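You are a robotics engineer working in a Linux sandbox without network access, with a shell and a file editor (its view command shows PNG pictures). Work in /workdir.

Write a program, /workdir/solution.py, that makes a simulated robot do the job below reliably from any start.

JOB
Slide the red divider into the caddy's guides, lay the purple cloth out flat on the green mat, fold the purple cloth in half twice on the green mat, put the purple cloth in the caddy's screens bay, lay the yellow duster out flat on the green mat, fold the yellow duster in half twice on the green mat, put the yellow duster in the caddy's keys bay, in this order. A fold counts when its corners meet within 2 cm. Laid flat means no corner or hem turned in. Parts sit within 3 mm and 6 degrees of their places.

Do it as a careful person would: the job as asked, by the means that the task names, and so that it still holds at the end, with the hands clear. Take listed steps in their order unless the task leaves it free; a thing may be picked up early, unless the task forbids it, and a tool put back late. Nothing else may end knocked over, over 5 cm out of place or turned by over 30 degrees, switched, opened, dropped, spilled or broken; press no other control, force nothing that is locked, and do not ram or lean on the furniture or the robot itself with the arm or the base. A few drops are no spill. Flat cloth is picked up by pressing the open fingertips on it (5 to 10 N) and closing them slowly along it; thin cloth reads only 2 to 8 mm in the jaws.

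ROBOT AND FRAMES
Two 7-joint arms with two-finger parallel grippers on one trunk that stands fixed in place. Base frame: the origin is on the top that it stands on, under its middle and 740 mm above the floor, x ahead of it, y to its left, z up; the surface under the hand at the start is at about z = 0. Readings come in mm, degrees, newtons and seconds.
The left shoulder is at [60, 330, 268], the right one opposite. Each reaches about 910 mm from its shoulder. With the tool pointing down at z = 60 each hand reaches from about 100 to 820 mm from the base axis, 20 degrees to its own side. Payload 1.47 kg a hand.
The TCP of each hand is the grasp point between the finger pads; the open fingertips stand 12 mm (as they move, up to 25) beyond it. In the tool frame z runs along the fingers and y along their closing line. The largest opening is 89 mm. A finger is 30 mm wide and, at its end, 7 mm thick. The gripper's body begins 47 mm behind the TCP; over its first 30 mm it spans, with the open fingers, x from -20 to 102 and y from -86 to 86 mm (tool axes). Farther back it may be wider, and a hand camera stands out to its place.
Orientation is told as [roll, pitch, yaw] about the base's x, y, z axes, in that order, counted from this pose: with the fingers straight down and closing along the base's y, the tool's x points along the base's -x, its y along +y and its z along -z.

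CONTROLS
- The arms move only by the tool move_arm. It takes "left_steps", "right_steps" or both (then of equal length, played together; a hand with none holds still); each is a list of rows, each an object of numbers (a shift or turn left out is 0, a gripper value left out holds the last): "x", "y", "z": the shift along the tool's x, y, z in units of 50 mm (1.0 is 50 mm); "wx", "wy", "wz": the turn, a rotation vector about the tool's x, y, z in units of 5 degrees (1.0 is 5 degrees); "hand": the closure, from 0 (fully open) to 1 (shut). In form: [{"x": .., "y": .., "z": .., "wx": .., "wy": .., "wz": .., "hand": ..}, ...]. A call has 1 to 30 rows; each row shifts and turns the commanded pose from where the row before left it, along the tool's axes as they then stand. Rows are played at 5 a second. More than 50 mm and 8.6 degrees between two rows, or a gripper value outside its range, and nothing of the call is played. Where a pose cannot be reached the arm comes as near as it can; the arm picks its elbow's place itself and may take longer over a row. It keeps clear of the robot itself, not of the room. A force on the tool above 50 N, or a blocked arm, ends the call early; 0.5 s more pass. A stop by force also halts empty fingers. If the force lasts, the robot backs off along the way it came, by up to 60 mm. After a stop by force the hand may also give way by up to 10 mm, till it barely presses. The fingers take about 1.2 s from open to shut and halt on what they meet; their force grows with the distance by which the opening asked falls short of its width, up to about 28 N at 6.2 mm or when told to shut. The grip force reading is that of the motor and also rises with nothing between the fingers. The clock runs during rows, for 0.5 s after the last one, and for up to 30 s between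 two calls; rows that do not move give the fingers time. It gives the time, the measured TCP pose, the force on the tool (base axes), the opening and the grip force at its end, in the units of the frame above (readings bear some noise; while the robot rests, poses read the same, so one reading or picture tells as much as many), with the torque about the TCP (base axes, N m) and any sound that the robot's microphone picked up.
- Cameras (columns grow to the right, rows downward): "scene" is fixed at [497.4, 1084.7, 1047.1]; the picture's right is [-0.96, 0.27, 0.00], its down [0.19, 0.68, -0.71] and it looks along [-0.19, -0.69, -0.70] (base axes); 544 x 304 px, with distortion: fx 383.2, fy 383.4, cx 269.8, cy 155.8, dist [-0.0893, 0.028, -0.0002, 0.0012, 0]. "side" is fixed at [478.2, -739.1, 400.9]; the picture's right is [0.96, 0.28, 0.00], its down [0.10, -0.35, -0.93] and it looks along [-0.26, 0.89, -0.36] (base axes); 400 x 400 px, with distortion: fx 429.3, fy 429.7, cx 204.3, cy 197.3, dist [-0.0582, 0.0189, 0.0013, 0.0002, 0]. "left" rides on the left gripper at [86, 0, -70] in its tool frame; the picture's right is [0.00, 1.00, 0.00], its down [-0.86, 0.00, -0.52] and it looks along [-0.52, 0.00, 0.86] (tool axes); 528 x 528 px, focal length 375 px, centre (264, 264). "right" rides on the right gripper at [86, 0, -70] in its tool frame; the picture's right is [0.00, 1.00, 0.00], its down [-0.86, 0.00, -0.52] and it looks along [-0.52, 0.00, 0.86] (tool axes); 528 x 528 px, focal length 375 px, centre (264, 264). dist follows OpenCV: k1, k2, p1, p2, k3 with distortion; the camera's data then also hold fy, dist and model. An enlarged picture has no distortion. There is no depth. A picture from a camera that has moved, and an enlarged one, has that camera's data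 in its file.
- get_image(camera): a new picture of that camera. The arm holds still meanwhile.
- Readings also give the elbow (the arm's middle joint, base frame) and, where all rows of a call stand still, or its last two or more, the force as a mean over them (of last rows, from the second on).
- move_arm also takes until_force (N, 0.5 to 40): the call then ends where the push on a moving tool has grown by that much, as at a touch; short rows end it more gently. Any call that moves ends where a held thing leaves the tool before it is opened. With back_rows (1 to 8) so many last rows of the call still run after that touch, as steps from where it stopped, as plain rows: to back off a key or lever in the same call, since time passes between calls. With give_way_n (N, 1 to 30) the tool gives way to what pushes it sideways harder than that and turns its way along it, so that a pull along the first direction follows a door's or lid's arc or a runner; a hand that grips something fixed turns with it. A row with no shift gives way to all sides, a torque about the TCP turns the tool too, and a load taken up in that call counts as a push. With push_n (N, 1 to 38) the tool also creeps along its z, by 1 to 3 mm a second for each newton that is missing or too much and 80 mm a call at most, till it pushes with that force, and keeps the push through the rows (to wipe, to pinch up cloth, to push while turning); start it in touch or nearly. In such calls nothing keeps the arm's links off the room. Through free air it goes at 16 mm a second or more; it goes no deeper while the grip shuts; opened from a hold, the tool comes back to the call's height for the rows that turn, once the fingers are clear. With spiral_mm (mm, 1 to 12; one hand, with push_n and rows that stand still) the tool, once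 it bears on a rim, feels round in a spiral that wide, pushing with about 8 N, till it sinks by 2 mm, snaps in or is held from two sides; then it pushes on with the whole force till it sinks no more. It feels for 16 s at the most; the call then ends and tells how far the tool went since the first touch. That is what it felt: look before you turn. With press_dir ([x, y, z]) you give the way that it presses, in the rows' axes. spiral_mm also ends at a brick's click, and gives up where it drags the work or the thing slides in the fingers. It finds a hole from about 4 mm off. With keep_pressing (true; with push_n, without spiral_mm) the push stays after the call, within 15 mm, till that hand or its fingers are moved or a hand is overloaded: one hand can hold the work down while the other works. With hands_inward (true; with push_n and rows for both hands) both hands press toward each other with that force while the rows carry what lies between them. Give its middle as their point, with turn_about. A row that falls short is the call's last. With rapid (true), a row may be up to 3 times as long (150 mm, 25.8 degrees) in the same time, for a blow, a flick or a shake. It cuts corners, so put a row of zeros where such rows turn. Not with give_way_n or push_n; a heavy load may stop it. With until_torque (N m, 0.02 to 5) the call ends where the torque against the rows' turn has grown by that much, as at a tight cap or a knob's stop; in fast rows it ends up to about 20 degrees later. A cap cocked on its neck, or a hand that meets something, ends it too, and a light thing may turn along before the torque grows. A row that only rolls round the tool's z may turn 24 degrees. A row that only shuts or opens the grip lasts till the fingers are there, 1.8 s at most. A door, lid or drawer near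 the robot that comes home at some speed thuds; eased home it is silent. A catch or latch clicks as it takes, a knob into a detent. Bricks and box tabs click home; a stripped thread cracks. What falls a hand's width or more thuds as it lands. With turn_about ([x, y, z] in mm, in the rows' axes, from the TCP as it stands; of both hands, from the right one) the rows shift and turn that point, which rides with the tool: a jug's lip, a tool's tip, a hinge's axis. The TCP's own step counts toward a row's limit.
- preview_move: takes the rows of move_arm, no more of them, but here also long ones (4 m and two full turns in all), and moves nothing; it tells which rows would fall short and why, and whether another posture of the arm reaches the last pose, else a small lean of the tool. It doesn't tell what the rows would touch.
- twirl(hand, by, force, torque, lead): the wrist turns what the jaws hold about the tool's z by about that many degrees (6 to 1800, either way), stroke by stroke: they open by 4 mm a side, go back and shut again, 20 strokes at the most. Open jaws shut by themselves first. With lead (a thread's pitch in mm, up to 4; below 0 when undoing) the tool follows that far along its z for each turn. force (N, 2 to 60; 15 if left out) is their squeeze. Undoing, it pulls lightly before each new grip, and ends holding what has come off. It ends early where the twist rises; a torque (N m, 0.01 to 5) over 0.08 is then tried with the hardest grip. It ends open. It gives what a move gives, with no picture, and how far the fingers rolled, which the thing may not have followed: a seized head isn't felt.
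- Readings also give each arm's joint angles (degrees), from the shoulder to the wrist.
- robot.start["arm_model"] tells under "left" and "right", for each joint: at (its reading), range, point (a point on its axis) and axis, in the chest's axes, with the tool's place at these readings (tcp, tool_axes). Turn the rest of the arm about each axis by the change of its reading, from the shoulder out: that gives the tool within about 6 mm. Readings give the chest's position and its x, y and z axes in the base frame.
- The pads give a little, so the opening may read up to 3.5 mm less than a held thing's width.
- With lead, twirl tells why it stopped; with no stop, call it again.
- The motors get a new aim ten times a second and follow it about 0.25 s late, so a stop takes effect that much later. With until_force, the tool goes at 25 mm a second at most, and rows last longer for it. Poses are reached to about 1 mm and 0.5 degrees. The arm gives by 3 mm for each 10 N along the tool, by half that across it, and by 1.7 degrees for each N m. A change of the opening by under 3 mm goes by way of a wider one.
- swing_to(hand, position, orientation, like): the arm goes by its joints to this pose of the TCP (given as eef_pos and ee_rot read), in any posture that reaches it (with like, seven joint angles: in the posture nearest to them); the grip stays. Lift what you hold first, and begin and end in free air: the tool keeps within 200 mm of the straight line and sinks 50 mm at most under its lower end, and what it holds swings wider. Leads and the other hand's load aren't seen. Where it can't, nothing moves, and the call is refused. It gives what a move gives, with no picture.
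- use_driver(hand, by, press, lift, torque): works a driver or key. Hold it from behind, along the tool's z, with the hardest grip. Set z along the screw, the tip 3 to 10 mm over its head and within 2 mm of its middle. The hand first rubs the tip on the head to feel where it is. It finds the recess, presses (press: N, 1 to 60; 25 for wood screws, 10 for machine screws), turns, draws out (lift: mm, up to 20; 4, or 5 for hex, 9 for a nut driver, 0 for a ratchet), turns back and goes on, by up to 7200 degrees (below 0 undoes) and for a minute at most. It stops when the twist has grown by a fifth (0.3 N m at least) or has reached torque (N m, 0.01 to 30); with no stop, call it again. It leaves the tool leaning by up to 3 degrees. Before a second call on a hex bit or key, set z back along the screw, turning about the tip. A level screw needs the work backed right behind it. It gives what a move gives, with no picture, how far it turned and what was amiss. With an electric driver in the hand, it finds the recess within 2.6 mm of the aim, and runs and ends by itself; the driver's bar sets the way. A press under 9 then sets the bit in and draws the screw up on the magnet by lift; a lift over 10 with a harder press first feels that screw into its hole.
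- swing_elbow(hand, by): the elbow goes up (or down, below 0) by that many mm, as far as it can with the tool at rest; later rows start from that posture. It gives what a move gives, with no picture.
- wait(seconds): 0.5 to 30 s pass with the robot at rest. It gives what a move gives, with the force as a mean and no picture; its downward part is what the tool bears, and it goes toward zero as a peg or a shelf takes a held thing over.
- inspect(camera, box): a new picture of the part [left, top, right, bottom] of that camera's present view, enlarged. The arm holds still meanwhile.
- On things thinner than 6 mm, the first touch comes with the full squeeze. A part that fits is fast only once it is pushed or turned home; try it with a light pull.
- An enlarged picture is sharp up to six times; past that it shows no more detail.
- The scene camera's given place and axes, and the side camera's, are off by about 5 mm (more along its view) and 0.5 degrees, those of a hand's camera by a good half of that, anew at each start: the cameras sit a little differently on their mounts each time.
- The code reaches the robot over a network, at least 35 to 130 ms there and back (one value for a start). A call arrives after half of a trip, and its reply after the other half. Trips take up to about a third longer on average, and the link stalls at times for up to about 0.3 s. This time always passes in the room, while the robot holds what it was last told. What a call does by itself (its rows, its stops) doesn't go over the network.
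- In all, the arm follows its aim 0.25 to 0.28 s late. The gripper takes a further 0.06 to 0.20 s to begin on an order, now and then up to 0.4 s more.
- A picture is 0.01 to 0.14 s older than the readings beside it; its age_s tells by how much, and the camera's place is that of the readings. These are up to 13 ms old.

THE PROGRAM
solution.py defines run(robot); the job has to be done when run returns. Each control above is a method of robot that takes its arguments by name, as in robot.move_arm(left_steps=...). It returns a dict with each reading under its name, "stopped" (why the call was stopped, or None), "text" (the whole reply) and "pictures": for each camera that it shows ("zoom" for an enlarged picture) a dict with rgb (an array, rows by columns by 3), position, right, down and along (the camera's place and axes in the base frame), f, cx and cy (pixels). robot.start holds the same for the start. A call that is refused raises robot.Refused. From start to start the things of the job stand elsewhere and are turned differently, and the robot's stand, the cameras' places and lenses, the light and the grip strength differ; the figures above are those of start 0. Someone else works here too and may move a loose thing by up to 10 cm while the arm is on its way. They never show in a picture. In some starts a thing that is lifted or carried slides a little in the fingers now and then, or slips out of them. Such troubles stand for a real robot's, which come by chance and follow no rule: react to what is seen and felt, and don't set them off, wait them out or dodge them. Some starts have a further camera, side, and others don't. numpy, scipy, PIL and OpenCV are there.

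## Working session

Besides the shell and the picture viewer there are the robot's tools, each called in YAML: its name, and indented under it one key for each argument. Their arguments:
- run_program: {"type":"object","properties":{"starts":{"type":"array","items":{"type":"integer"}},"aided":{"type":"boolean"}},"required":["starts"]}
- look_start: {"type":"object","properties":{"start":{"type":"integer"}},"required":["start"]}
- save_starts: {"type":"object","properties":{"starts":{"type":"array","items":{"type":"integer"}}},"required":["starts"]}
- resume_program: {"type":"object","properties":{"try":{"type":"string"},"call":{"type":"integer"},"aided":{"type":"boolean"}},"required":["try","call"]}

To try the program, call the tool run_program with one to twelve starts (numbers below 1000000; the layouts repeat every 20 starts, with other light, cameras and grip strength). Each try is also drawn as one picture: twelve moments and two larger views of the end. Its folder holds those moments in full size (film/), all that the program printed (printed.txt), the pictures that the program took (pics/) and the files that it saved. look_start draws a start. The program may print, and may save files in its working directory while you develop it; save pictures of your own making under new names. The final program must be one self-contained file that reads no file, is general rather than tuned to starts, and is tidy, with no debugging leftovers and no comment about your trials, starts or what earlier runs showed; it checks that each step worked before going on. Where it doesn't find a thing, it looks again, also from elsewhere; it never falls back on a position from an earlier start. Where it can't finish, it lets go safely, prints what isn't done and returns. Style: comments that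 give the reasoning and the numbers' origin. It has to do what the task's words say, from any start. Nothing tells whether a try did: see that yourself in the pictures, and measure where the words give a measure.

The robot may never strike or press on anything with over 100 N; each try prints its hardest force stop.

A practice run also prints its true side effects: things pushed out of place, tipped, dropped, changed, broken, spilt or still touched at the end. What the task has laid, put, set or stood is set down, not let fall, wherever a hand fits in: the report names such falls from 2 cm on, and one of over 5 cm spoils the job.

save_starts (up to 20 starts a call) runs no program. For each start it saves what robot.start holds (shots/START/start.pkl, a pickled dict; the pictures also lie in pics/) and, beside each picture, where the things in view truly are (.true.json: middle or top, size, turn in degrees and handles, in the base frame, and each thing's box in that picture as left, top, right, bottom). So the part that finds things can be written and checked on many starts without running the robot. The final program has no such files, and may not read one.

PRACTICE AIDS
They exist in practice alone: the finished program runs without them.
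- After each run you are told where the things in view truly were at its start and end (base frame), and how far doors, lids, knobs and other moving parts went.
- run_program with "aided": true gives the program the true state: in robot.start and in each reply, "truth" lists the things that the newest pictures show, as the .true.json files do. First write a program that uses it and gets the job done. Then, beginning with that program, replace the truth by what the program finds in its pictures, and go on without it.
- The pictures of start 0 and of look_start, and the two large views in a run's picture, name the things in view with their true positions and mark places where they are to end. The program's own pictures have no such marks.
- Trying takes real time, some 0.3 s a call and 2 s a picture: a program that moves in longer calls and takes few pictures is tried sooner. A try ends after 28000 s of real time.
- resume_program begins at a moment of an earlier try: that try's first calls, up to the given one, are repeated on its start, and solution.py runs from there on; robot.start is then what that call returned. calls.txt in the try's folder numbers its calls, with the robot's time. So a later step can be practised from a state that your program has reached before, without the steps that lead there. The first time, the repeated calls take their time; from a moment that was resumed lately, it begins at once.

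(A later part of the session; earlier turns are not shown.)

View /workdir/tmp/m.png

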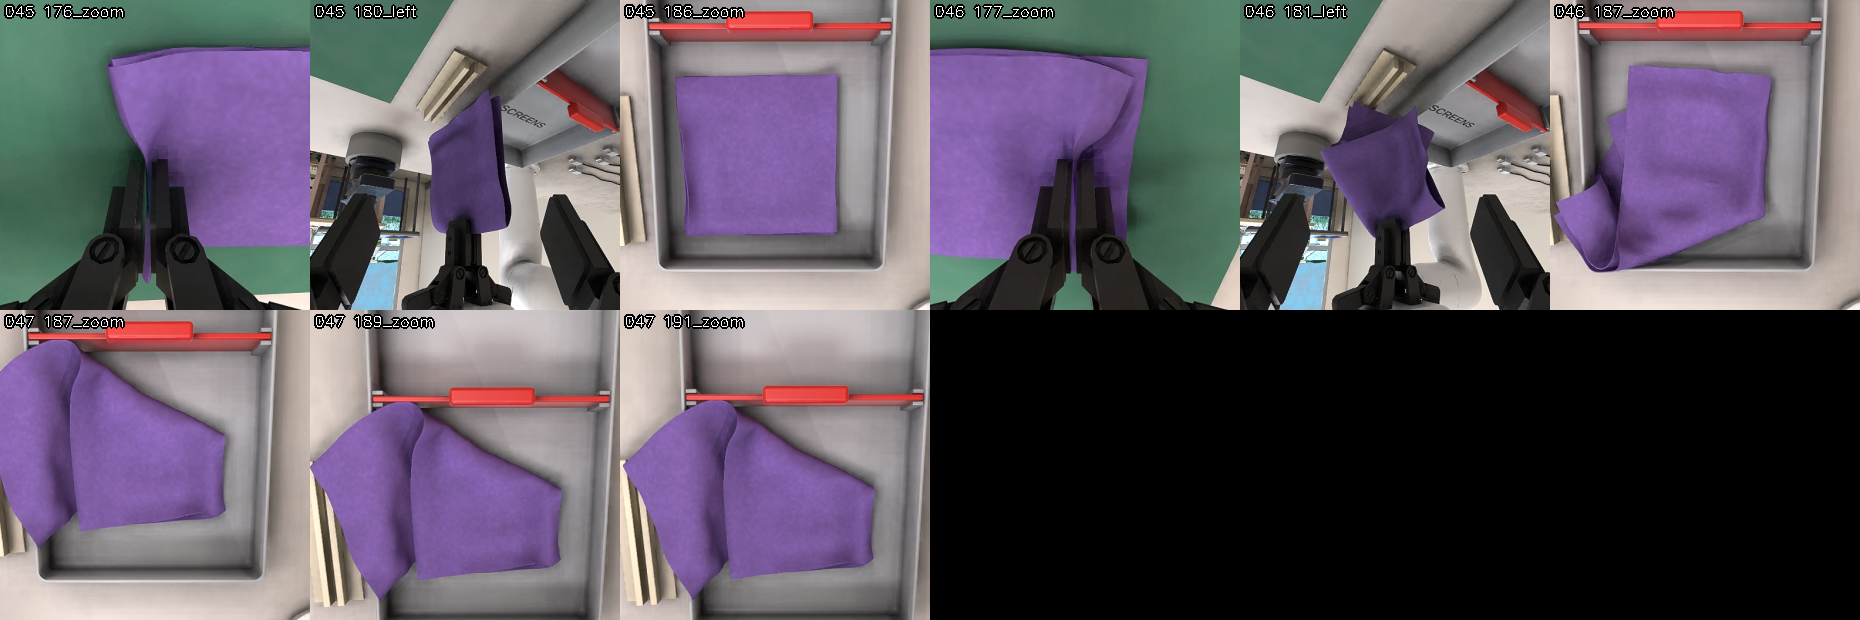

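```bash
cd /workdir && wc -l src/* && cat src/p0* src/p1*
```

```text
  107 src/p0.py
  126 src/p1.py
  149 src/p2.py
   84 src/p3.py
  111 src/p4.py
  262 src/p5.py
  436 src/p6.py
   17 src/p7.py
 1292 total
"""Fit the divider into the caddy, then spread, fold and stow both cloths.

Everything is found with the two hand cameras, which are first calibrated on
the edges of the mat.  Each step is checked by touch or by sight and is done
again if it has not worked.  Lengths are in mm, angles in degrees, forces in N.
"""
import itertools
from collections import namedtuple

import cv2
import numpy as np
from scipy.ndimage import gaussian_filter1d, maximum_filter1d
from scipy.optimize import least_squares
from scipy.spatial import cKDTree
from scipy.spatial.transform import Rotation

# The robot, from its description.
HANDS = ("left", "right")
OTHER = {"left": "right", "right": "left"}
SIDE = {"left": 1.0, "right": -1.0}
SHOULDER = {hand: np.array([60.0, 330.0 * SIDE[hand]]) for hand in HANDS}
TOOL_DOWN = np.diag([-1.0, 1.0, -1.0])
CAMERA_IN_TOOL = np.array([86.0, 0.0, -70.0])
WIDE_OPEN = 89.0
FINGERTIP = 25.0  # beyond the TCP, with the fingers less than half open
NEAREST_REACH = 198.0  # nearer to the shoulder, an upright hand meets its own arm

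# The things of the job, measured in hand camera pictures.
MAT_TOP = 2.0
CADDY_SIZE = np.array([360.0, 180.0])
CADDY_FLOOR, CADDY_RIM, GUIDE_TOP = 4.0, 45.0, 43.0
GUIDE_SPAN = 164.5  # between the middles of the two pairs of ribs
# The divider as two boxes (middle, size) about the middle of its lower edge.
DIVIDER_PLATE = np.array([[0, 0, 20.0], [171.0, 3.5, 40.0]])
DIVIDER_TAB = np.array([[0, 0, 49.0], [59.0, 11.5, 16.0]])
STAND_SIZE = np.array([120.0, 44.0])
CLOTH_SIDE = 252.0
CLOTH_LAYER = 1.5


class Unfinished(Exception):
    """A step cannot be completed; the message says why."""


# ------------------------------------------------------------------ geometry

def length(v):
    return float(np.linalg.norm(v))


def unit(v):
    return np.asarray(v, float) / (length(v) + 1e-12)


def heading(v):
    return float(np.degrees(np.arctan2(v[1], v[0])))


def toward(angle):
    return np.array([np.cos(np.radians(angle)), np.sin(np.radians(angle))])


def perp(v):
    return np.array([-v[1], v[0]])


def at(xy, z):
    return np.array([xy[0], xy[1], z], float)


def nearest(angle, to, period=360.0):
    """The equivalent of an angle that lies nearest to another one."""
    return to + (angle - to + period / 2) % period - period / 2


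def turned(vector):
    """The matrix of a rotation vector."""
    return Rotation.from_rotvec(vector, degrees=True).as_matrix()


def area(outline):
    return cv2.contourArea(outline.astype(np.float32))


class Rect(namedtuple("Rect", "middle angle size")):
    """A rectangle on the table; size[0] runs along angle."""

    @classmethod
    def around(cls, points):
        middle, size, angle = cv2.minAreaRect(np.asarray(points, np.float32))
        if size[0] < size[1]:
            size, angle = size[::-1], angle + 90
        return cls(np.array(middle), angle, np.array(size))

    @property
    def axes(self):
        return np.array([toward(self.angle), toward(self.angle + 90)])

    @property
    def corners(self):
        return self.middle + np.array([[1, 1], [-1, 1], [-1, -1], [1, -1]]) * self.size / 2 @ self.axes

    def outside(self, points):
        """How far points lie outside the rectangle (negative: inside)."""
        return (np.abs((points - self.middle) @ self.axes.T) - self.size / 2).max(-1)


# ---------------------------------------------------------------------- arms

# A waypoint of one hand; what is left out stays as it was.  lean is the way
# (x, y) that the wrist stands off the TCP, with the angle as its length.
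Way = namedtuple("Way", "place yaw lean gap z rows", defaults=(None,) * 5 + (1,))
UPRIGHT = (0.0, 0.0)


def tool_axes(yaw, lean):
    return turned([-lean[1], lean[0], 0]) @ turned([0, 0, yaw]) @ TOOL_DOWN


def yaw_and_lean(axes):
    up = -axes[:, 2]
    lean = unit(up[:2]) * np.degrees(np.arccos(np.clip(up[2], -1, 1)))
    return heading(-(turned([lean[1], -lean[0], 0]) @ axes)[:, 0]), lean


def easy_yaw(hand, place):
    """The yaw at which the wrist is in the middle of its 350 degrees of travel."""
    return heading(np.asarray(place)[:2] - SHOULDER[hand]) - 180


class Arms:
    """Moves the hands through waypoints given in the base frame."""

    def __init__(self, robot):
        self.robot = robot
        self.reply = robot.start
        self.aim = {hand: self.measured(hand) for hand in HANDS}

    def frame(self, hand):
        """The measured place and axes of the tool."""
        turn = Rotation.from_euler("xyz", self.reply[hand + "_ee_rot"], degrees=True)
        return np.array(self.reply[hand + "_eef_pos"], float), turn.as_matrix() @ TOOL_DOWN

    def measured(self, hand):
        place, axes = self.frame(hand)
        yaw, lean = yaw_and_lean(axes)
        return np.array([*place, nearest(yaw, easy_yaw(hand, place)), *lean])

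    def place(self, hand):
        return self.aim[hand][:3].copy()

    def yaw(self, hand):
        return self.aim[hand][3]

    def gap(self, hand):
        return self.reply[hand + "_opening"]

    def force(self, hand):
        return np.array(self.reply[hand + "_contact_force"])

    def rows(self, paths, step, turn):
        """Cut the hands' paths into rows of at most that step and turn."""
        paths = {hand: [path] if isinstance(path, Way) else path for hand, path in paths.items()}
        now = {hand: self.aim[hand].copy() for hand in paths}
        rows = {hand: [] for hand in paths}
        for ways in itertools.zip_longest(*paths.values(), fillvalue=Way()):
            goals, count = [], 1
            for hand, way in zip(paths, ways):
                goal = now[hand].copy()
                for first, value in ((0, way.place), (2, way.z), (3, way.yaw), (4, way.lean)):
                    if value is not None:
                        goal[first:first + np.size(value)] = value
                change = goal - now[hand]
                count = int(np.ceil(max(count, way.rows, length(change[:3]) / step, length(change[3:]) / turn)))
                goals.append(goal)
            for hand, way, goal in zip(paths, ways, goals):
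                poses = np.linspace(now[hand], goal, count + 1)
                for a, b in zip(poses, poses[1:]):
                    axes = tool_axes(a[3], a[4:])
                    shift = axes.T @ (b - a)[:3]
                    spin = Rotation.from_matrix(axes.T @ tool_axes(b[3], b[4:])).as_rotvec(degrees=True)
                    row = dict(zip(("x", "y", "z", "wx", "wy", "wz"), map(float, [*shift / 50, *spin / 5])))
                    if way.gap is not None:
                        row["hand"] = float(np.clip(1 - way.gap / WIDE_OPEN, 0, 1))
                    rows[hand].append(row)
                now[hand] = goal
        return rows, now

    def can(self, paths):
        """Whether the arms reach all these waypoints."""
        rows, _ = self.rows(paths, 400, 60)
        try:
            reply = self.robot.preview_move(**{hand + "_steps": r[:30] for hand, r in rows.items()})
        except self.robot.Refused:
            return False
        if "fall short" in reply["text"]: log("   preview", len(next(iter(rows.values()))), reply["text"][:250].replace("\n", " | "))  # DEV
        return "fall short" not in reply["text"]

    def go(self, paths, step=45.0, turn=8.0, rest=0, **options):
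        """Follow the paths, then stand for rest rows.  False if they were cut short."""
        rows, goals = self.rows(paths, step, turn)
        rows = {hand: r + [{"x": 0.0}] * rest for hand, r in rows.items()}
        for first in range(0, max(map(len, rows.values())), 30):
            steps = {hand + "_steps": r[first:first + 30] for hand, r in rows.items()}
            self.reply = self.robot.move_arm(**steps, **options)
            log_move(self, steps, goals, options)  # DEV
            if self.reply["stopped"]:
                break
        arrived = not self.reply["stopped"]
        for hand, goal in goals.items():
            # Rows go on from the last aim, unless the arm did not get there.
            seen = self.measured(hand)
            if "push_n" in options:
                goal[2] = seen[2]
            lack = length(seen[:3] - goal[:3]) - 0.3 * length(self.force(hand))  # it gives 3 mm for 10 N
            if self.reply["stopped"] or lack > 8:
                goal, arrived = seen, False
            elif rest and lack > 1.5:
                goal[:3] = seen[:3]
            self.aim[hand] = goal
        return arrived

    def settle(self, hand, spot, yaw):
        """Stand a hand upright over a spot more exactly than one move does (1 mm, 0.5
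        degrees), by adding to its aim what it is seen to lack."""
        for _ in range(3):
            seen = self.measured(hand)
            if length(seen[:2] - spot) < 0.45 and length(seen[3:] - (yaw, 0, 0)) < 0.3:
                return
            self.aim[hand] = seen
            self.go({hand: Way(spot, yaw, UPRIGHT)}, step=10, rest=1)
```

```bash
cd /workdir && cat src/p6*
```

```text
# ------------------------------------------------------------------- a cloth

OPT = dict(lean=35.0, bite=28.0, heap=26.0, bite1=26.0, bite2=36.0, bite4=36.0, inset0=12, turn=70, slide=1.3, tilt=2.0, force=10, force2=20, iron_tilt=1.5, iron_n=5, irons=(0.25, 0.06, 0.44), flap=27, flap2=0.6, grip2=48, lead=5, lead4=5, irons2=(0.5, 0.12, 0.88), lean2=35, arc=(0.37, 0.24, 0), arc2=(0.46, 0.34, 0), tries=7, again=1, peek=1)  # DEV


def fingertips(xy, z, yaw, lean=UPRIGHT, gap=None, rows=1):
    """The waypoint that puts the fingertips, not the TCP, at a place."""
    return Way(at(xy, z) - tool_axes(yaw, lean)[:, 2] * FINGERTIP, yaw, lean, gap, None, rows)


def jaws_along(direction, near):
    """The yaw, near another, at which the fingers close along a direction."""
    return nearest(heading(direction) + 90, near, 180)


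def clearance(grips):
    """The room between the two hands; grips maps each to (spot, yaw).  Seen from above, a hand
    lies within 55 mm of its axis, its two knuckles and a point toward its camera."""
    cores = [spot + np.array([[0, 0], [0, 31], [0, -31], [-72, 0]]) @ [toward(yaw), toward(yaw + 90)]
             for spot, yaw in grips.values()]
    return cKDTree(cores[0]).query(cores[1])[0].min() - 2 * 55


def within_travel(hand, spot, yaw):
    return np.clip(yaw, easy_yaw(hand, spot) - 166, easy_yaw(hand, spot) + 166)


class Cloth:
    """Spreads, folds and stows one cloth."""

    INSET = 22  # from a corner to the middle of a finger, which is 30 mm wide
    # Laying hanging cloth down: (distance before the end, height) as shares of its
    # length.  The hands run ahead of the slack, so the cloth is always drawn straight.
    LAYING = ((1.12, 1.04), (0.92, 0.84), (0.68, 0.65), (0.4, 0.39), (0.16, 0.13), (0.0, 0.0))
    # Drawing the packet over the rim: (distance past the bay's middle, height) of the fingertips.
    STOWING = ((-112, 130), (-60, 95), (-20, 60), (14, 42), (38, 14))

    def __init__(self, bench, colour, name):
        self.bench, self.arms, self.eyes = bench, bench.arms, bench.eyes
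        self.colour, self.name = colour, name
        self.ahead, self.left = bench.mat.axes
        self.home = bench.mat.middle + 31 * self.ahead - 24 * self.left
        self.apart = {hand: heading(self.ahead) - 180 + 90 * SIDE[hand] for hand in HANDS}  # yaws with the cameras outward
        self.bite = {}
        self.last_seen = None

    # Seeing

    def shape_in(self, picture, layers=1):
        z = MAT_TOP + 1 + CLOTH_LAYER * layers
        blobs = picture.blobs(self.colour, z, 4000)
        return Shape(picture, blobs[0], z) if blobs else None

    def find(self, spot, layers=1):
        """The cloth's shape from straight above, wherever it lies."""
        def from_above(spot):
            hand = self.bench.hand_for(spot)
            self.eyes.go_to(hand, at(spot, 430), nearest(self.bench.mat.angle, easy_yaw(hand, spot), 90))
            return self.shape_in(self.eyes.snap(hand, at(spot, 0), 440 if layers < 4 else 260), layers)

        for place in self.bench.sightings(self.colour, 4000, spot):
            for _ in range(3):
                shape = from_above(place)
                if shape is None:
                    break
                if shape.whole and length(shape.middle - place) < 80:
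                    tlog(self.colour)  # DEV
                    log("SHAPE k%03d cover" % CALLS[0], shape.cover, "corners", shape.corners.round().astype(int).tolist(), "sides", shape.sides(), "missing", shape.missing(), "crooked", shape.crooked())  # DEV
                    self.last_seen = shape.middle
                    return shape
                place = shape.middle
        raise Unfinished(f"the {self.name} is not to be seen")

    # Working with the fingertips

    def approach(self, hand, spot, yaw, lean, gap):
        """The way to a spot on the table, ending just over it."""
        height = max(self.arms.place(hand)[2] - FINGERTIP, 75)
        return [Way(z=height + FINGERTIP), fingertips(spot, min(height, 110), yaw, lean, gap),
                fingertips(spot, 18, yaw, lean, gap, 3)]

    def stroke(self, strokes, forces, lead=0.0):
        """Press the fingertips on the cloth and take their gap through some stages, each with its
        force.  strokes maps a hand to (pin, outward, yaw, tilt, gaps): the inner finger stays at
        pin and holds the cloth, the outer one moves.  tilt lowers the outer finger by that angle."""
        arms = self.arms
        if not arms.go({hand: self.approach(hand, pin + out * gaps[0] / 2, yaw, out * tilt, gaps[0])
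                        for hand, (pin, out, yaw, tilt, gaps) in strokes.items()}, rest=1):
            return False
        arms.go({hand: fingertips(pin + out * gaps[0] / 2, 7, yaw, out * tilt, rows=3)
                 for hand, (pin, out, yaw, tilt, gaps) in strokes.items()})
        for stage, force in enumerate(forces):
            paths = {}
            for hand, (_, out, _, _, gaps) in strokes.items():
                first, last = gaps[stage:stage + 2]
                start = arms.place(hand)[:2] - out * lead * (stage == 0)
                # Steps of under 3 mm would make the fingers open first.
                paths[hand] = [Way(rows=1 if stage else 6)] + [
                    Way(start + out * (gap - first) / 2, gap=gap)
                    for gap in np.linspace(first, last, int(abs(last - first) / 4) + 1)[1:]]
            arms.go(paths, push_n=force)
        return True

    def holds(self, *hands):
        """One layer reads 1.2 mm or more, empty jaws 0.5 mm or less, the caddy's wall over 12."""
        return all(0.7 < self.arms.gap(hand) < 12 for hand in hands)

    def take(self, grips, bite, force, lead=0.0):
        """Pinch up hems; grips maps a hand to (edge, yaw).  The outer finger rides on the
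        mat and pushes the edge, with all its layers, into a loop between the pads."""
        arms = self.arms
        for depth in (bite, bite + 7):
            if not self.stroke({hand: (edge.place + edge.inward * depth, -edge.inward, yaw, OPT["tilt"], (depth + 8, depth / 2, 0))
                                for hand, (edge, yaw) in grips.items()}, (force, 6), lead):
                break
            arms.go({hand: Way(arms.place(hand) + at(2 * edge.inward, 12), gap=0) for hand, (edge, _) in grips.items()}, step=7, rest=1)
            self.bite.update(dict.fromkeys(grips, depth))
            log("TAKE", depth, {h: arms.gap(h) for h in grips})  # DEV
            grips = {hand: grip for hand, grip in grips.items() if not self.holds(hand)}
            if not grips:
                return True
            self.let_go(*grips)
        return False

    def let_go(self, *hands):
        """Open a little and draw the fingers off along their own length."""
        arms = self.arms
        paths = {}
        for hand in hands:
            back = arms.place(hand) - 45 * tool_axes(arms.yaw(hand), arms.aim[hand][4:])[:, 2]
            paths[hand] = [Way(gap=arms.gap(hand) + 12), Way(back, rows=3), Way(z=max(back[2], 110))]
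        arms.go(paths)

    def iron(self, grips, reach=57):
        """Stroke the cloth outward to where its edge is to be, so that what has curled over lies flat again."""
        log("IRON")  # DEV
        self.stroke({hand: (edge.place + edge.inward * reach, -edge.inward, yaw, -OPT["iron_tilt"], (4, reach))
                     for hand, (edge, yaw) in grips.items()}, [OPT["iron_n"]])
        self.arms.go({hand: Way(z=100) for hand in grips})

    # Spreading

    def lay(self, ends, yaws, way, drop, lean=0.0):
        """Lay hanging cloth down along a direction, so that the fingertips come to these ends."""
        self.lower({hand: [fingertips(spot, MAT_TOP + 9 + drop * z, within_travel(hand, spot, yaws[hand]),
                                      self.ahead * np.interp(e, (0, 0.92), (lean, 12 * max(0, way @ self.ahead))))
                           for e, z in self.LAYING for spot in [end - drop * e * way]] for hand, end in ends.items()})
        return self.holds(*ends)

    def stretch(self, over, across, yaws):
        """Lift the cloth with both hands over a spot and pull it taut along a direction.  Returns their distance."""
        arms = self.arms
        places = [arms.place(hand)[:2] for hand in HANDS]
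        middle, slack = np.mean(places, 0), length(places[0] - places[1]) - 3
        swing = nearest(heading(places[0] - places[1]) - heading(across), 0)
        arms.go({hand: [Way(at(middle + (over - middle) * f + SIDE[hand] * slack / 2 * toward(heading(across) + swing * (1 - f)),
                               100 + 220 * min(1, 1.5 * f)), np.interp(f, (0, 1), (arms.yaw(hand), yaws[hand])), UPRIGHT)
                        for f in np.linspace(0, 1, 5)] for hand in HANDS}, step=40, rest=1)
        if self.holds(*HANDS):
            arms.go({hand: Way(over + SIDE[hand] * 170 * across) for hand in HANDS}, step=3, until_force=2)
        log("SPAN", length(arms.place("left") - arms.place("right")) - 5, arms.gap("left"), arms.gap("right"))  # DEV
        return min(length(arms.place("left") - arms.place("right")) - 5, 310)

    def draw_out(self, hand, yaw):
        """Let the cloth hang free from one hand and draw it across the mat, to the near left."""
        way = toward(heading(self.left) + 35)
        end = self.home + 45 * self.left + 150 * way
        start = end - 380 * way
        self.arms.go({hand: [Way(z=100), Way(at((self.arms.place(hand)[:2] + self.home) / 2, 380)),
                             Way(at(start, 420), within_travel(hand, start, yaw), UPRIGHT)]}, step=35, rest=4)
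        return self.holds(hand) and self.lay({hand: end}, {hand: yaw}, 1.1 * way, 310)

    def corner_grip(self, hand, shape, tip, inset, liking=None):
        """The grip (hem, yaw, way) at a tip, or None.  The camera is to stand off beyond the tip:
        then the hem runs toward the other hand without a twist when the cloth is stretched."""
        grips = []
        for way in (1, -1):
            hem = shape.hem(tip, way, inset)
            straight = wanted = nearest(heading(hem.inward) - 90 * way, liking or easy_yaw(hand, hem.place))
            if liking and abs(wanted - liking) > 110:
                wanted = nearest(wanted, liking, 180)
            yaw = within_travel(hand, hem.place, wanted)
            hands = {hand: (hem.place + 30 * hem.inward, yaw), None: (self.arms.place(OTHER[hand])[:2], self.arms.yaw(OTHER[hand]))}
            if clearance(hands) > 15 and self.bench.free(hem.place) and self.bench.reaches(hand, hem.place):
                cost = abs(straight - (liking or straight)) / 3 + abs(yaw - wanted) - min(shape.straight(tip, way), 48)
                grips.append((cost, hem, yaw, way))
        return min(grips, key=lambda grip: grip[0])[1:] if grips else None

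    def trailing(self, way):
        """The shape of the cloth that the left hand holds, and the two tips that lie farthest that way."""
        shape = self.shape_in(self.eyes.look("right", at(self.home + 70 * unit(self.ahead - self.left), 400)))
        tlog(self.colour); log("SHAPE k%03d" % CALLS[0])  # DEV
        return shape, sorted(shape.tips() if shape else [], key=lambda tip: -shape.point(tip) @ way)[:2]

    def take_trailing(self, way):
        shape, tips = self.trailing(way)
        for tip in tips:
            liking = nearest(heading(self.arms.place("left")[:2] - shape.point(tip)), self.apart["right"])
            grip = self.corner_grip("right", shape, tip, OPT["inset0"], liking)
            log("TRAIL", grip)  # DEV
            if grip:
                return self.take({"right": grip[:2]}, OPT["bite1"], OPT["force"])
        return False

    def part_layers(self):
        """Stroke the upper layer back from the farthest tip, so that the lower one can be taken alone."""
        shape, tips = self.trailing(self.ahead)
        for tip in tips[:1]:
            log("NOTE part")  # DEV
            self.stroke({"right": (shape.point(tip), -self.ahead, self.apart["right"], 1.5, (50, 86))}, [4])
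            self.arms.go({"right": Way(self.arms.place("right")[:2] - 25 * self.ahead)}, step=5, push_n=4)
            self.arms.go({"right": Way(z=100)})

    def unfurl(self, shape, skip):
        """Open the cloth.  When it is drawn along by one corner, the opposite one trails last; drawn
        by these two, a third one does.  Held by the first and the third, it hangs open."""
        hand = self.bench.hand_for(shape.middle)
        tips = sorted(shape.tips(), key=shape.cornerlike, reverse=True)
        grips = [grip for tip in tips for grip in [self.corner_grip(hand, shape, tip, OPT["inset0"])] if grip]
        if grips:
            hem, yaw, _ = grips[skip % len(grips)]
        else:
            hem = self.bench.free_spot(shape)
            yaw = jaws_along(hem.inward, easy_yaw(hand, hem.place))
        log("DRAG", hem, yaw)  # DEV
        if not (self.take({hand: (hem, yaw)}, OPT["heap"], OPT["force"]) and self.draw_out(hand, self.apart[hand])
                and hand == "left" and self.take_trailing(0.5 * self.ahead - self.left)):
            return
        span = self.stretch(self.home + 40 * self.ahead, self.left, self.apart)
        if span > CLOTH_SIDE:
            end = self.home - 60 * self.ahead + 22 * self.left
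            if not self.lay({h: end + SIDE[h] * span / 2 * self.left for h in HANDS}, self.apart, -OPT["slide"] * self.ahead, 185):
                return
            self.let_go("right")
            self.part_layers()
            if not self.take_trailing(self.ahead):
                return
            span = self.stretch(self.home, self.left, self.apart)
        # The left hand holds the upper layer's hem; turning it outward, as far as there is room, swings that layer open.
        yaws = dict(self.apart, left=self.apart["left"] - np.interp(span, (150, 195), (0, OPT["turn"])))
        span = self.stretch(self.home, self.left, yaws)
        end = self.home + 110 * self.ahead
        self.lay({h: end + SIDE[h] * span / 2 * self.left for h in HANDS}, yaws, self.ahead, 235)

    def side_plans(self, shape):
        """Grips of both hands at the ends of a bare side, their yaws once it runs across and how
        far they are off its middle; the best come first."""
        plans = []
        for (flaw, first, last), inward in itertools.product(shape.bare_sides(), (None, *HANDS)):
            ends = {"left": (first, 1), "right": (last, -1)}
            normal = unit(perp(shape.point(last) - shape.point(first)))
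            swing = nearest(heading(normal) - heading(self.ahead), 0)
            insets = {hand: next((inset for inset in range(self.INSET, 60, 6) if self.bench.reaches(hand, shape.hem(*end, inset).place + 10 * normal)), 60)
                      for hand, end in ends.items()}
            # The cameras are best turned away from each other, but the wrists' travel may forbid it.
            yaws = {hand: yaw - 180 * SIDE[hand] * (hand == inward) for hand, yaw in self.apart.items()}
            grips = {hand: (Edge(shape.hem(*end, insets[hand]).place, normal), yaws[hand] + swing) for hand, end in ends.items()}
            if (abs(swing) < 105 and clearance({hand: (hem.place, yaw) for hand, (hem, yaw) in grips.items()}) > 14
                    and all(yaw == within_travel(hand, hem.place, yaw) and self.bench.free(hem.place) for hand, (hem, yaw) in grips.items())):
                cost = flaw + abs(swing + 20) / 8 + 4 * bool(inward) + sum(insets.values()) / 2
                plans.append((cost, grips, yaws, (insets["right"] - insets["left"]) / 2))
        return [plan[1:] for plan in sorted(plans, key=lambda plan: plan[0])[:5]]

    def lay_by_side(self, shape):
        """Lift the cloth by a side, so that it hangs open, and lay it on the mat the other way up.
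        False if no side can be taken."""
        for grips, yaws, aside in self.side_plans(shape):
            if self.arms.can({hand: self.approach(hand, hem.place + 10 * hem.inward, yaw, UPRIGHT, 36)
                              for hand, (hem, yaw) in grips.items()}):
                log("PLAN", {h: (g[0].place.round().tolist(), round(g[1])) for h, g in grips.items()}, aside)  # DEV
                if self.take(grips, OPT["bite"], OPT["force"]):
                    break
                self.let_go(*HANDS)
        else:
            return False
        span = self.stretch(self.home, self.left, yaws)
        far = self.home + CLOTH_SIDE / 2 * self.ahead
        if self.lay({hand: far - OPT["flap"] * self.ahead + (aside + SIDE[hand] * span / 2) * self.left
                     for hand in HANDS}, yaws, self.ahead, CLOTH_SIDE - 20, OPT["lean"]):
            self.let_go(*HANDS)
            self.iron_hem(Edge(far, -self.ahead))
        return True

    def iron_hem(self, middle):
        """Iron a whole hem with both hands; a part that is left standing would pull the rest up again."""
        for first in OPT["irons"]:
            self.iron({hand: (middle._replace(place=middle.place + perp(middle.inward) * CLOTH_SIDE * (share - 0.5)),
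                              jaws_along(middle.inward, self.apart[hand])) for hand, share in zip(HANDS, (first, first + 0.5))})

    def smooth(self, shape):
        """Iron the hems wherever they stay short of the full square."""
        square = Rect.around(shape.outline)
        corners = square._replace(size=np.maximum(square.size - 4, CLOTH_SIDE - 4)).corners
        edges = [Edge(a + (b - a) * share, unit(perp(b - a))) for a, b in zip(corners, np.roll(corners, -1, 0))
                 for share in np.linspace(0.06, 0.94, 7)]
        lacks = [length(shape.point(shape.index(edge.place)) - edge.place) for edge in edges]
        log("LACKS", np.array(lacks).round())  # DEV
        for lack, edge in sorted(zip(lacks, edges), key=lambda pair: -pair[0])[:4]:
            if lack > 5:
                hand = self.bench.hand_for(edge.place + 20 * edge.inward)
                self.iron({hand: (edge, jaws_along(edge.inward, easy_yaw(hand, edge.place)))})

    def lower(self, paths, step=30):
        """Follow paths that end on the table.  If the cloth leaves one hand, which stops
        the move, the other still sets it down."""
        if not self.arms.go(paths, step=step):
            self.arms.go({hand: path[-1] for hand, path in paths.items()}, step=5, until_force=8)

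    def flat(self, shape, tolerance):
        return (shape.sides().min() > CLOTH_SIDE - tolerance and shape.missing().max() < tolerance
                and shape.crooked().max() < 0.8 * tolerance and self.bench.mat.outside(shape.outline).max() < 1)

    def spread(self, spot):
        """Lay the cloth out flat on the mat.  A measure that has not helped gives way to a more thorough one."""
        smoothed = laid = unfurled = 0
        for attempt in range(OPT["tries"]):
            shape = self.find(spot)
            spot = self.home
            if self.flat(shape, 9 + 0.6 * max(0, attempt - 6)):
                log("FLAT")  # DEV
                return shape
            if shape.cover > 0.9 and laid and not smoothed:
                log("NOTE sm")  # DEV
                self.smooth(shape)
                smoothed += 1
            elif shape.cover > 0.55 and laid < 4 and self.lay_by_side(shape):
                smoothed, laid = 0, laid + 1
            else:
                self.unfurl(shape, unfurled // 2)
                smoothed, laid, unfurled = 0, 0, unfurled + 1
            self.let_go(*HANDS)
        raise Unfinished(f"the {self.name} does not lie flat")

    # Folding

    def arc(self, start, end, yaws, leans, shares, heights):
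        """Waypoints of a fold.  The arc stays inside the half circle round the crease, so that
        the half that is carried hangs slack and does not pull at the half that lies."""
        return [fingertips(start + (end - start) * f, MAT_TOP + 8 + 3 * f + length(end - start) * np.interp(abs(f - 0.5), (0, 0.25, 0.5), heights),
                           np.interp(f, (0, 1), yaws), leans[f > 0.5] * abs(2 * f - 1)) for f in shares]

    def neat(self, shape, size):
        """Whether the outline is a clean rectangle of that size.  A corner that misses its fellow by
        2 cm makes it 2 cm longer along the crease or 1 cm wider across it, or leaves a hem crooked."""
        excess = np.sort(shape.sides()) - np.repeat(size, 2)
        log("NEAT", excess, shape.missing().max(), shape.crooked().max())  # DEV
        return (-12 < excess.min() and np.all(excess < np.repeat(size, 2) * 0.025 + 5.5)
                and shape.missing().max() < 12 and shape.crooked().max() < 7)

    def first_fold(self, shape):
        """Both hands pinch up the middle line until the halves hang together, and lay them
        down ahead.  No hem is touched, so none curls.  Returns the strip, or None."""
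        sides = {hand: shape.side_edge(shape.side_toward(SIDE[hand] * self.left)) for hand in HANDS}
        grips = {hand: (Edge(side.place + 40 * side.inward, np.zeros(2)), jaws_along(perp(side.inward), self.apart[hand]))
                 for hand, side in sides.items()}
        end = self.bench.mat.middle + 85 * self.ahead
        if self.take(grips, 32, 8):
            span = length(self.arms.place("left") - self.arms.place("right"))
            self.arms.go({hand: Way(z=CLOTH_SIDE / 2 + FINGERTIP) for hand in HANDS}, step=15, rest=1)
            self.lay({hand: end + SIDE[hand] * span / 2 * self.left for hand in HANDS}, self.apart, self.ahead, CLOTH_SIDE / 2 - 20, OPT["lean"])
        self.let_go(*HANDS)
        strip = self.find(end - 45 * self.ahead, 2)
        log("FOLD1")  # DEV
        return strip if self.neat(strip, (CLOTH_SIDE / 2, CLOTH_SIDE)) or OPT["again"] == 1 and strip.cover < 0.56 else None

    def second_fold(self, strip):
        """The left hand carries the strip's right end over to its left end.  Two hands have no room
        there; it holds near the middle, and the cloth is stiff enough for the corners to follow.
        Returns the packet, or None."""
        arms, hand = self.arms, "left"
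        self.bench.park("right")
        end = strip.side_toward(-self.left)
        share = OPT["grip2"] / 126
        hem, goal = strip.side_edge(end, share), strip.side_edge(end + 2, 1 - share)
        yaw = jaws_along(hem.inward, easy_yaw(hand, strip.middle))
        if not self.take({hand: (hem, yaw)}, OPT["bite2"], OPT["force2"], OPT["lead"]):
            return None
        if OPT["peek"]: self.eyes.snap(hand, arms.place(hand) - (0, 0, 20), 150); tlog(self.colour); log("JAWS k%03d" % CALLS[0])  # DEV
        self.lower({hand: self.arc(arms.place(hand)[:2], goal.place + goal.inward * OPT["flap2"] * self.bite[hand],
                                   (yaw, jaws_along(goal.inward, yaw)), (np.zeros(2), -goal.inward * OPT["lean2"]), (0.25, 0.5, 0.75, 1), OPT["arc2"])}, 18)
        held = self.holds(hand)
        self.let_go(hand)
        if held:
            if OPT["peek"]: self.find(strip.middle + CLOTH_SIDE / 4 * self.left, 4); log("PEEK2")  # DEV
            for share in OPT["irons2"]:
                self.iron({hand: (strip.side_edge(end + 2, share), yaw)}, self.bite[hand] + 21)
        packet = self.find(strip.middle + CLOTH_SIDE / 4 * self.left, 4)
        log("FOLD2")  # DEV
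        return packet if self.neat(packet, (CLOTH_SIDE / 2, CLOTH_SIDE / 2)) or OPT["again"] == 1 and packet.cover < 0.33 else None

    # Stowing

    def stow(self, packet, end):
        """Take the packet by its thick fold, where no layer can fall open, and draw it over the rim
        into the bay at that end of the caddy, which makes all its layers trail the same way."""
        arms, bench, hand = self.arms, self.bench, "right"
        bench.park("left")
        edge = packet.side_edge(packet.side_toward(-self.left))
        # From the outer end of the caddy the camera has the divider in view.
        yaw = nearest(jaws_along(edge.inward, heading(-end * bench.caddy.axes[0])), easy_yaw(hand, packet.middle))
        if not self.take({hand: (edge, yaw)}, OPT["bite4"], 20):
            return False
        start = arms.place(hand)[:2]
        arms.go({hand: [fingertips(start + edge.inward * s, z, yaw) for s, z in ((10, 50), (45, 95), (80, 170))]}, step=20)
        for _ in range(3):
            bay = bench.bay(end)
            way = toward(nearest(bay.angle + 90, heading(-edge.inward), 180))
            yaw = jaws_along(way, yaw)
            arms.go({hand: fingertips(bay.middle - way * 115, 170, yaw)}, step=30, rest=2)
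            if not bench.track_caddy():
                self.lower({hand: [fingertips(self.home + way * s, z, yaw) for s, z in self.STOWING]}, 12)
                self.let_go(hand)
                raise Unfinished("the caddy is not to be seen")
            tlog(self.colour); log("HANG")  # DEV
            if length(bench.bay(end).corners - bay.corners) < 16:
                break
        bay = bench.bay(end)
        if self.holds(hand):
            self.lower({hand: [fingertips(bay.middle + way * s, z, yaw) for s, z in self.STOWING]}, 12)
        self.let_go(hand)
        packet = self.find(bay.middle, 4)
        log("STOWED", bay.outside(packet.outline).max())  # DEV
        return OPT["again"] == 1 or bay.outside(packet.outline).max() < 0 and packet.sides().max() < CLOTH_SIDE / 2 + 16 and packet.cover > 0.21

    def put_away(self, end):
        """Spread, fold and stow the cloth; whatever goes wrong, it is spread anew."""
        spot = self.bench.glimpse(self.colour, 4000, self.home)
        for _ in range(OPT["again"]):
            strip = self.first_fold(self.spread(spot))
            packet = strip and self.second_fold(strip)
            if packet and self.stow(packet, end):
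                return
            spot = self.last_seen
            log("AGAIN")  # DEV
        raise Unfinished(f"the {self.name} does not stay folded")
```

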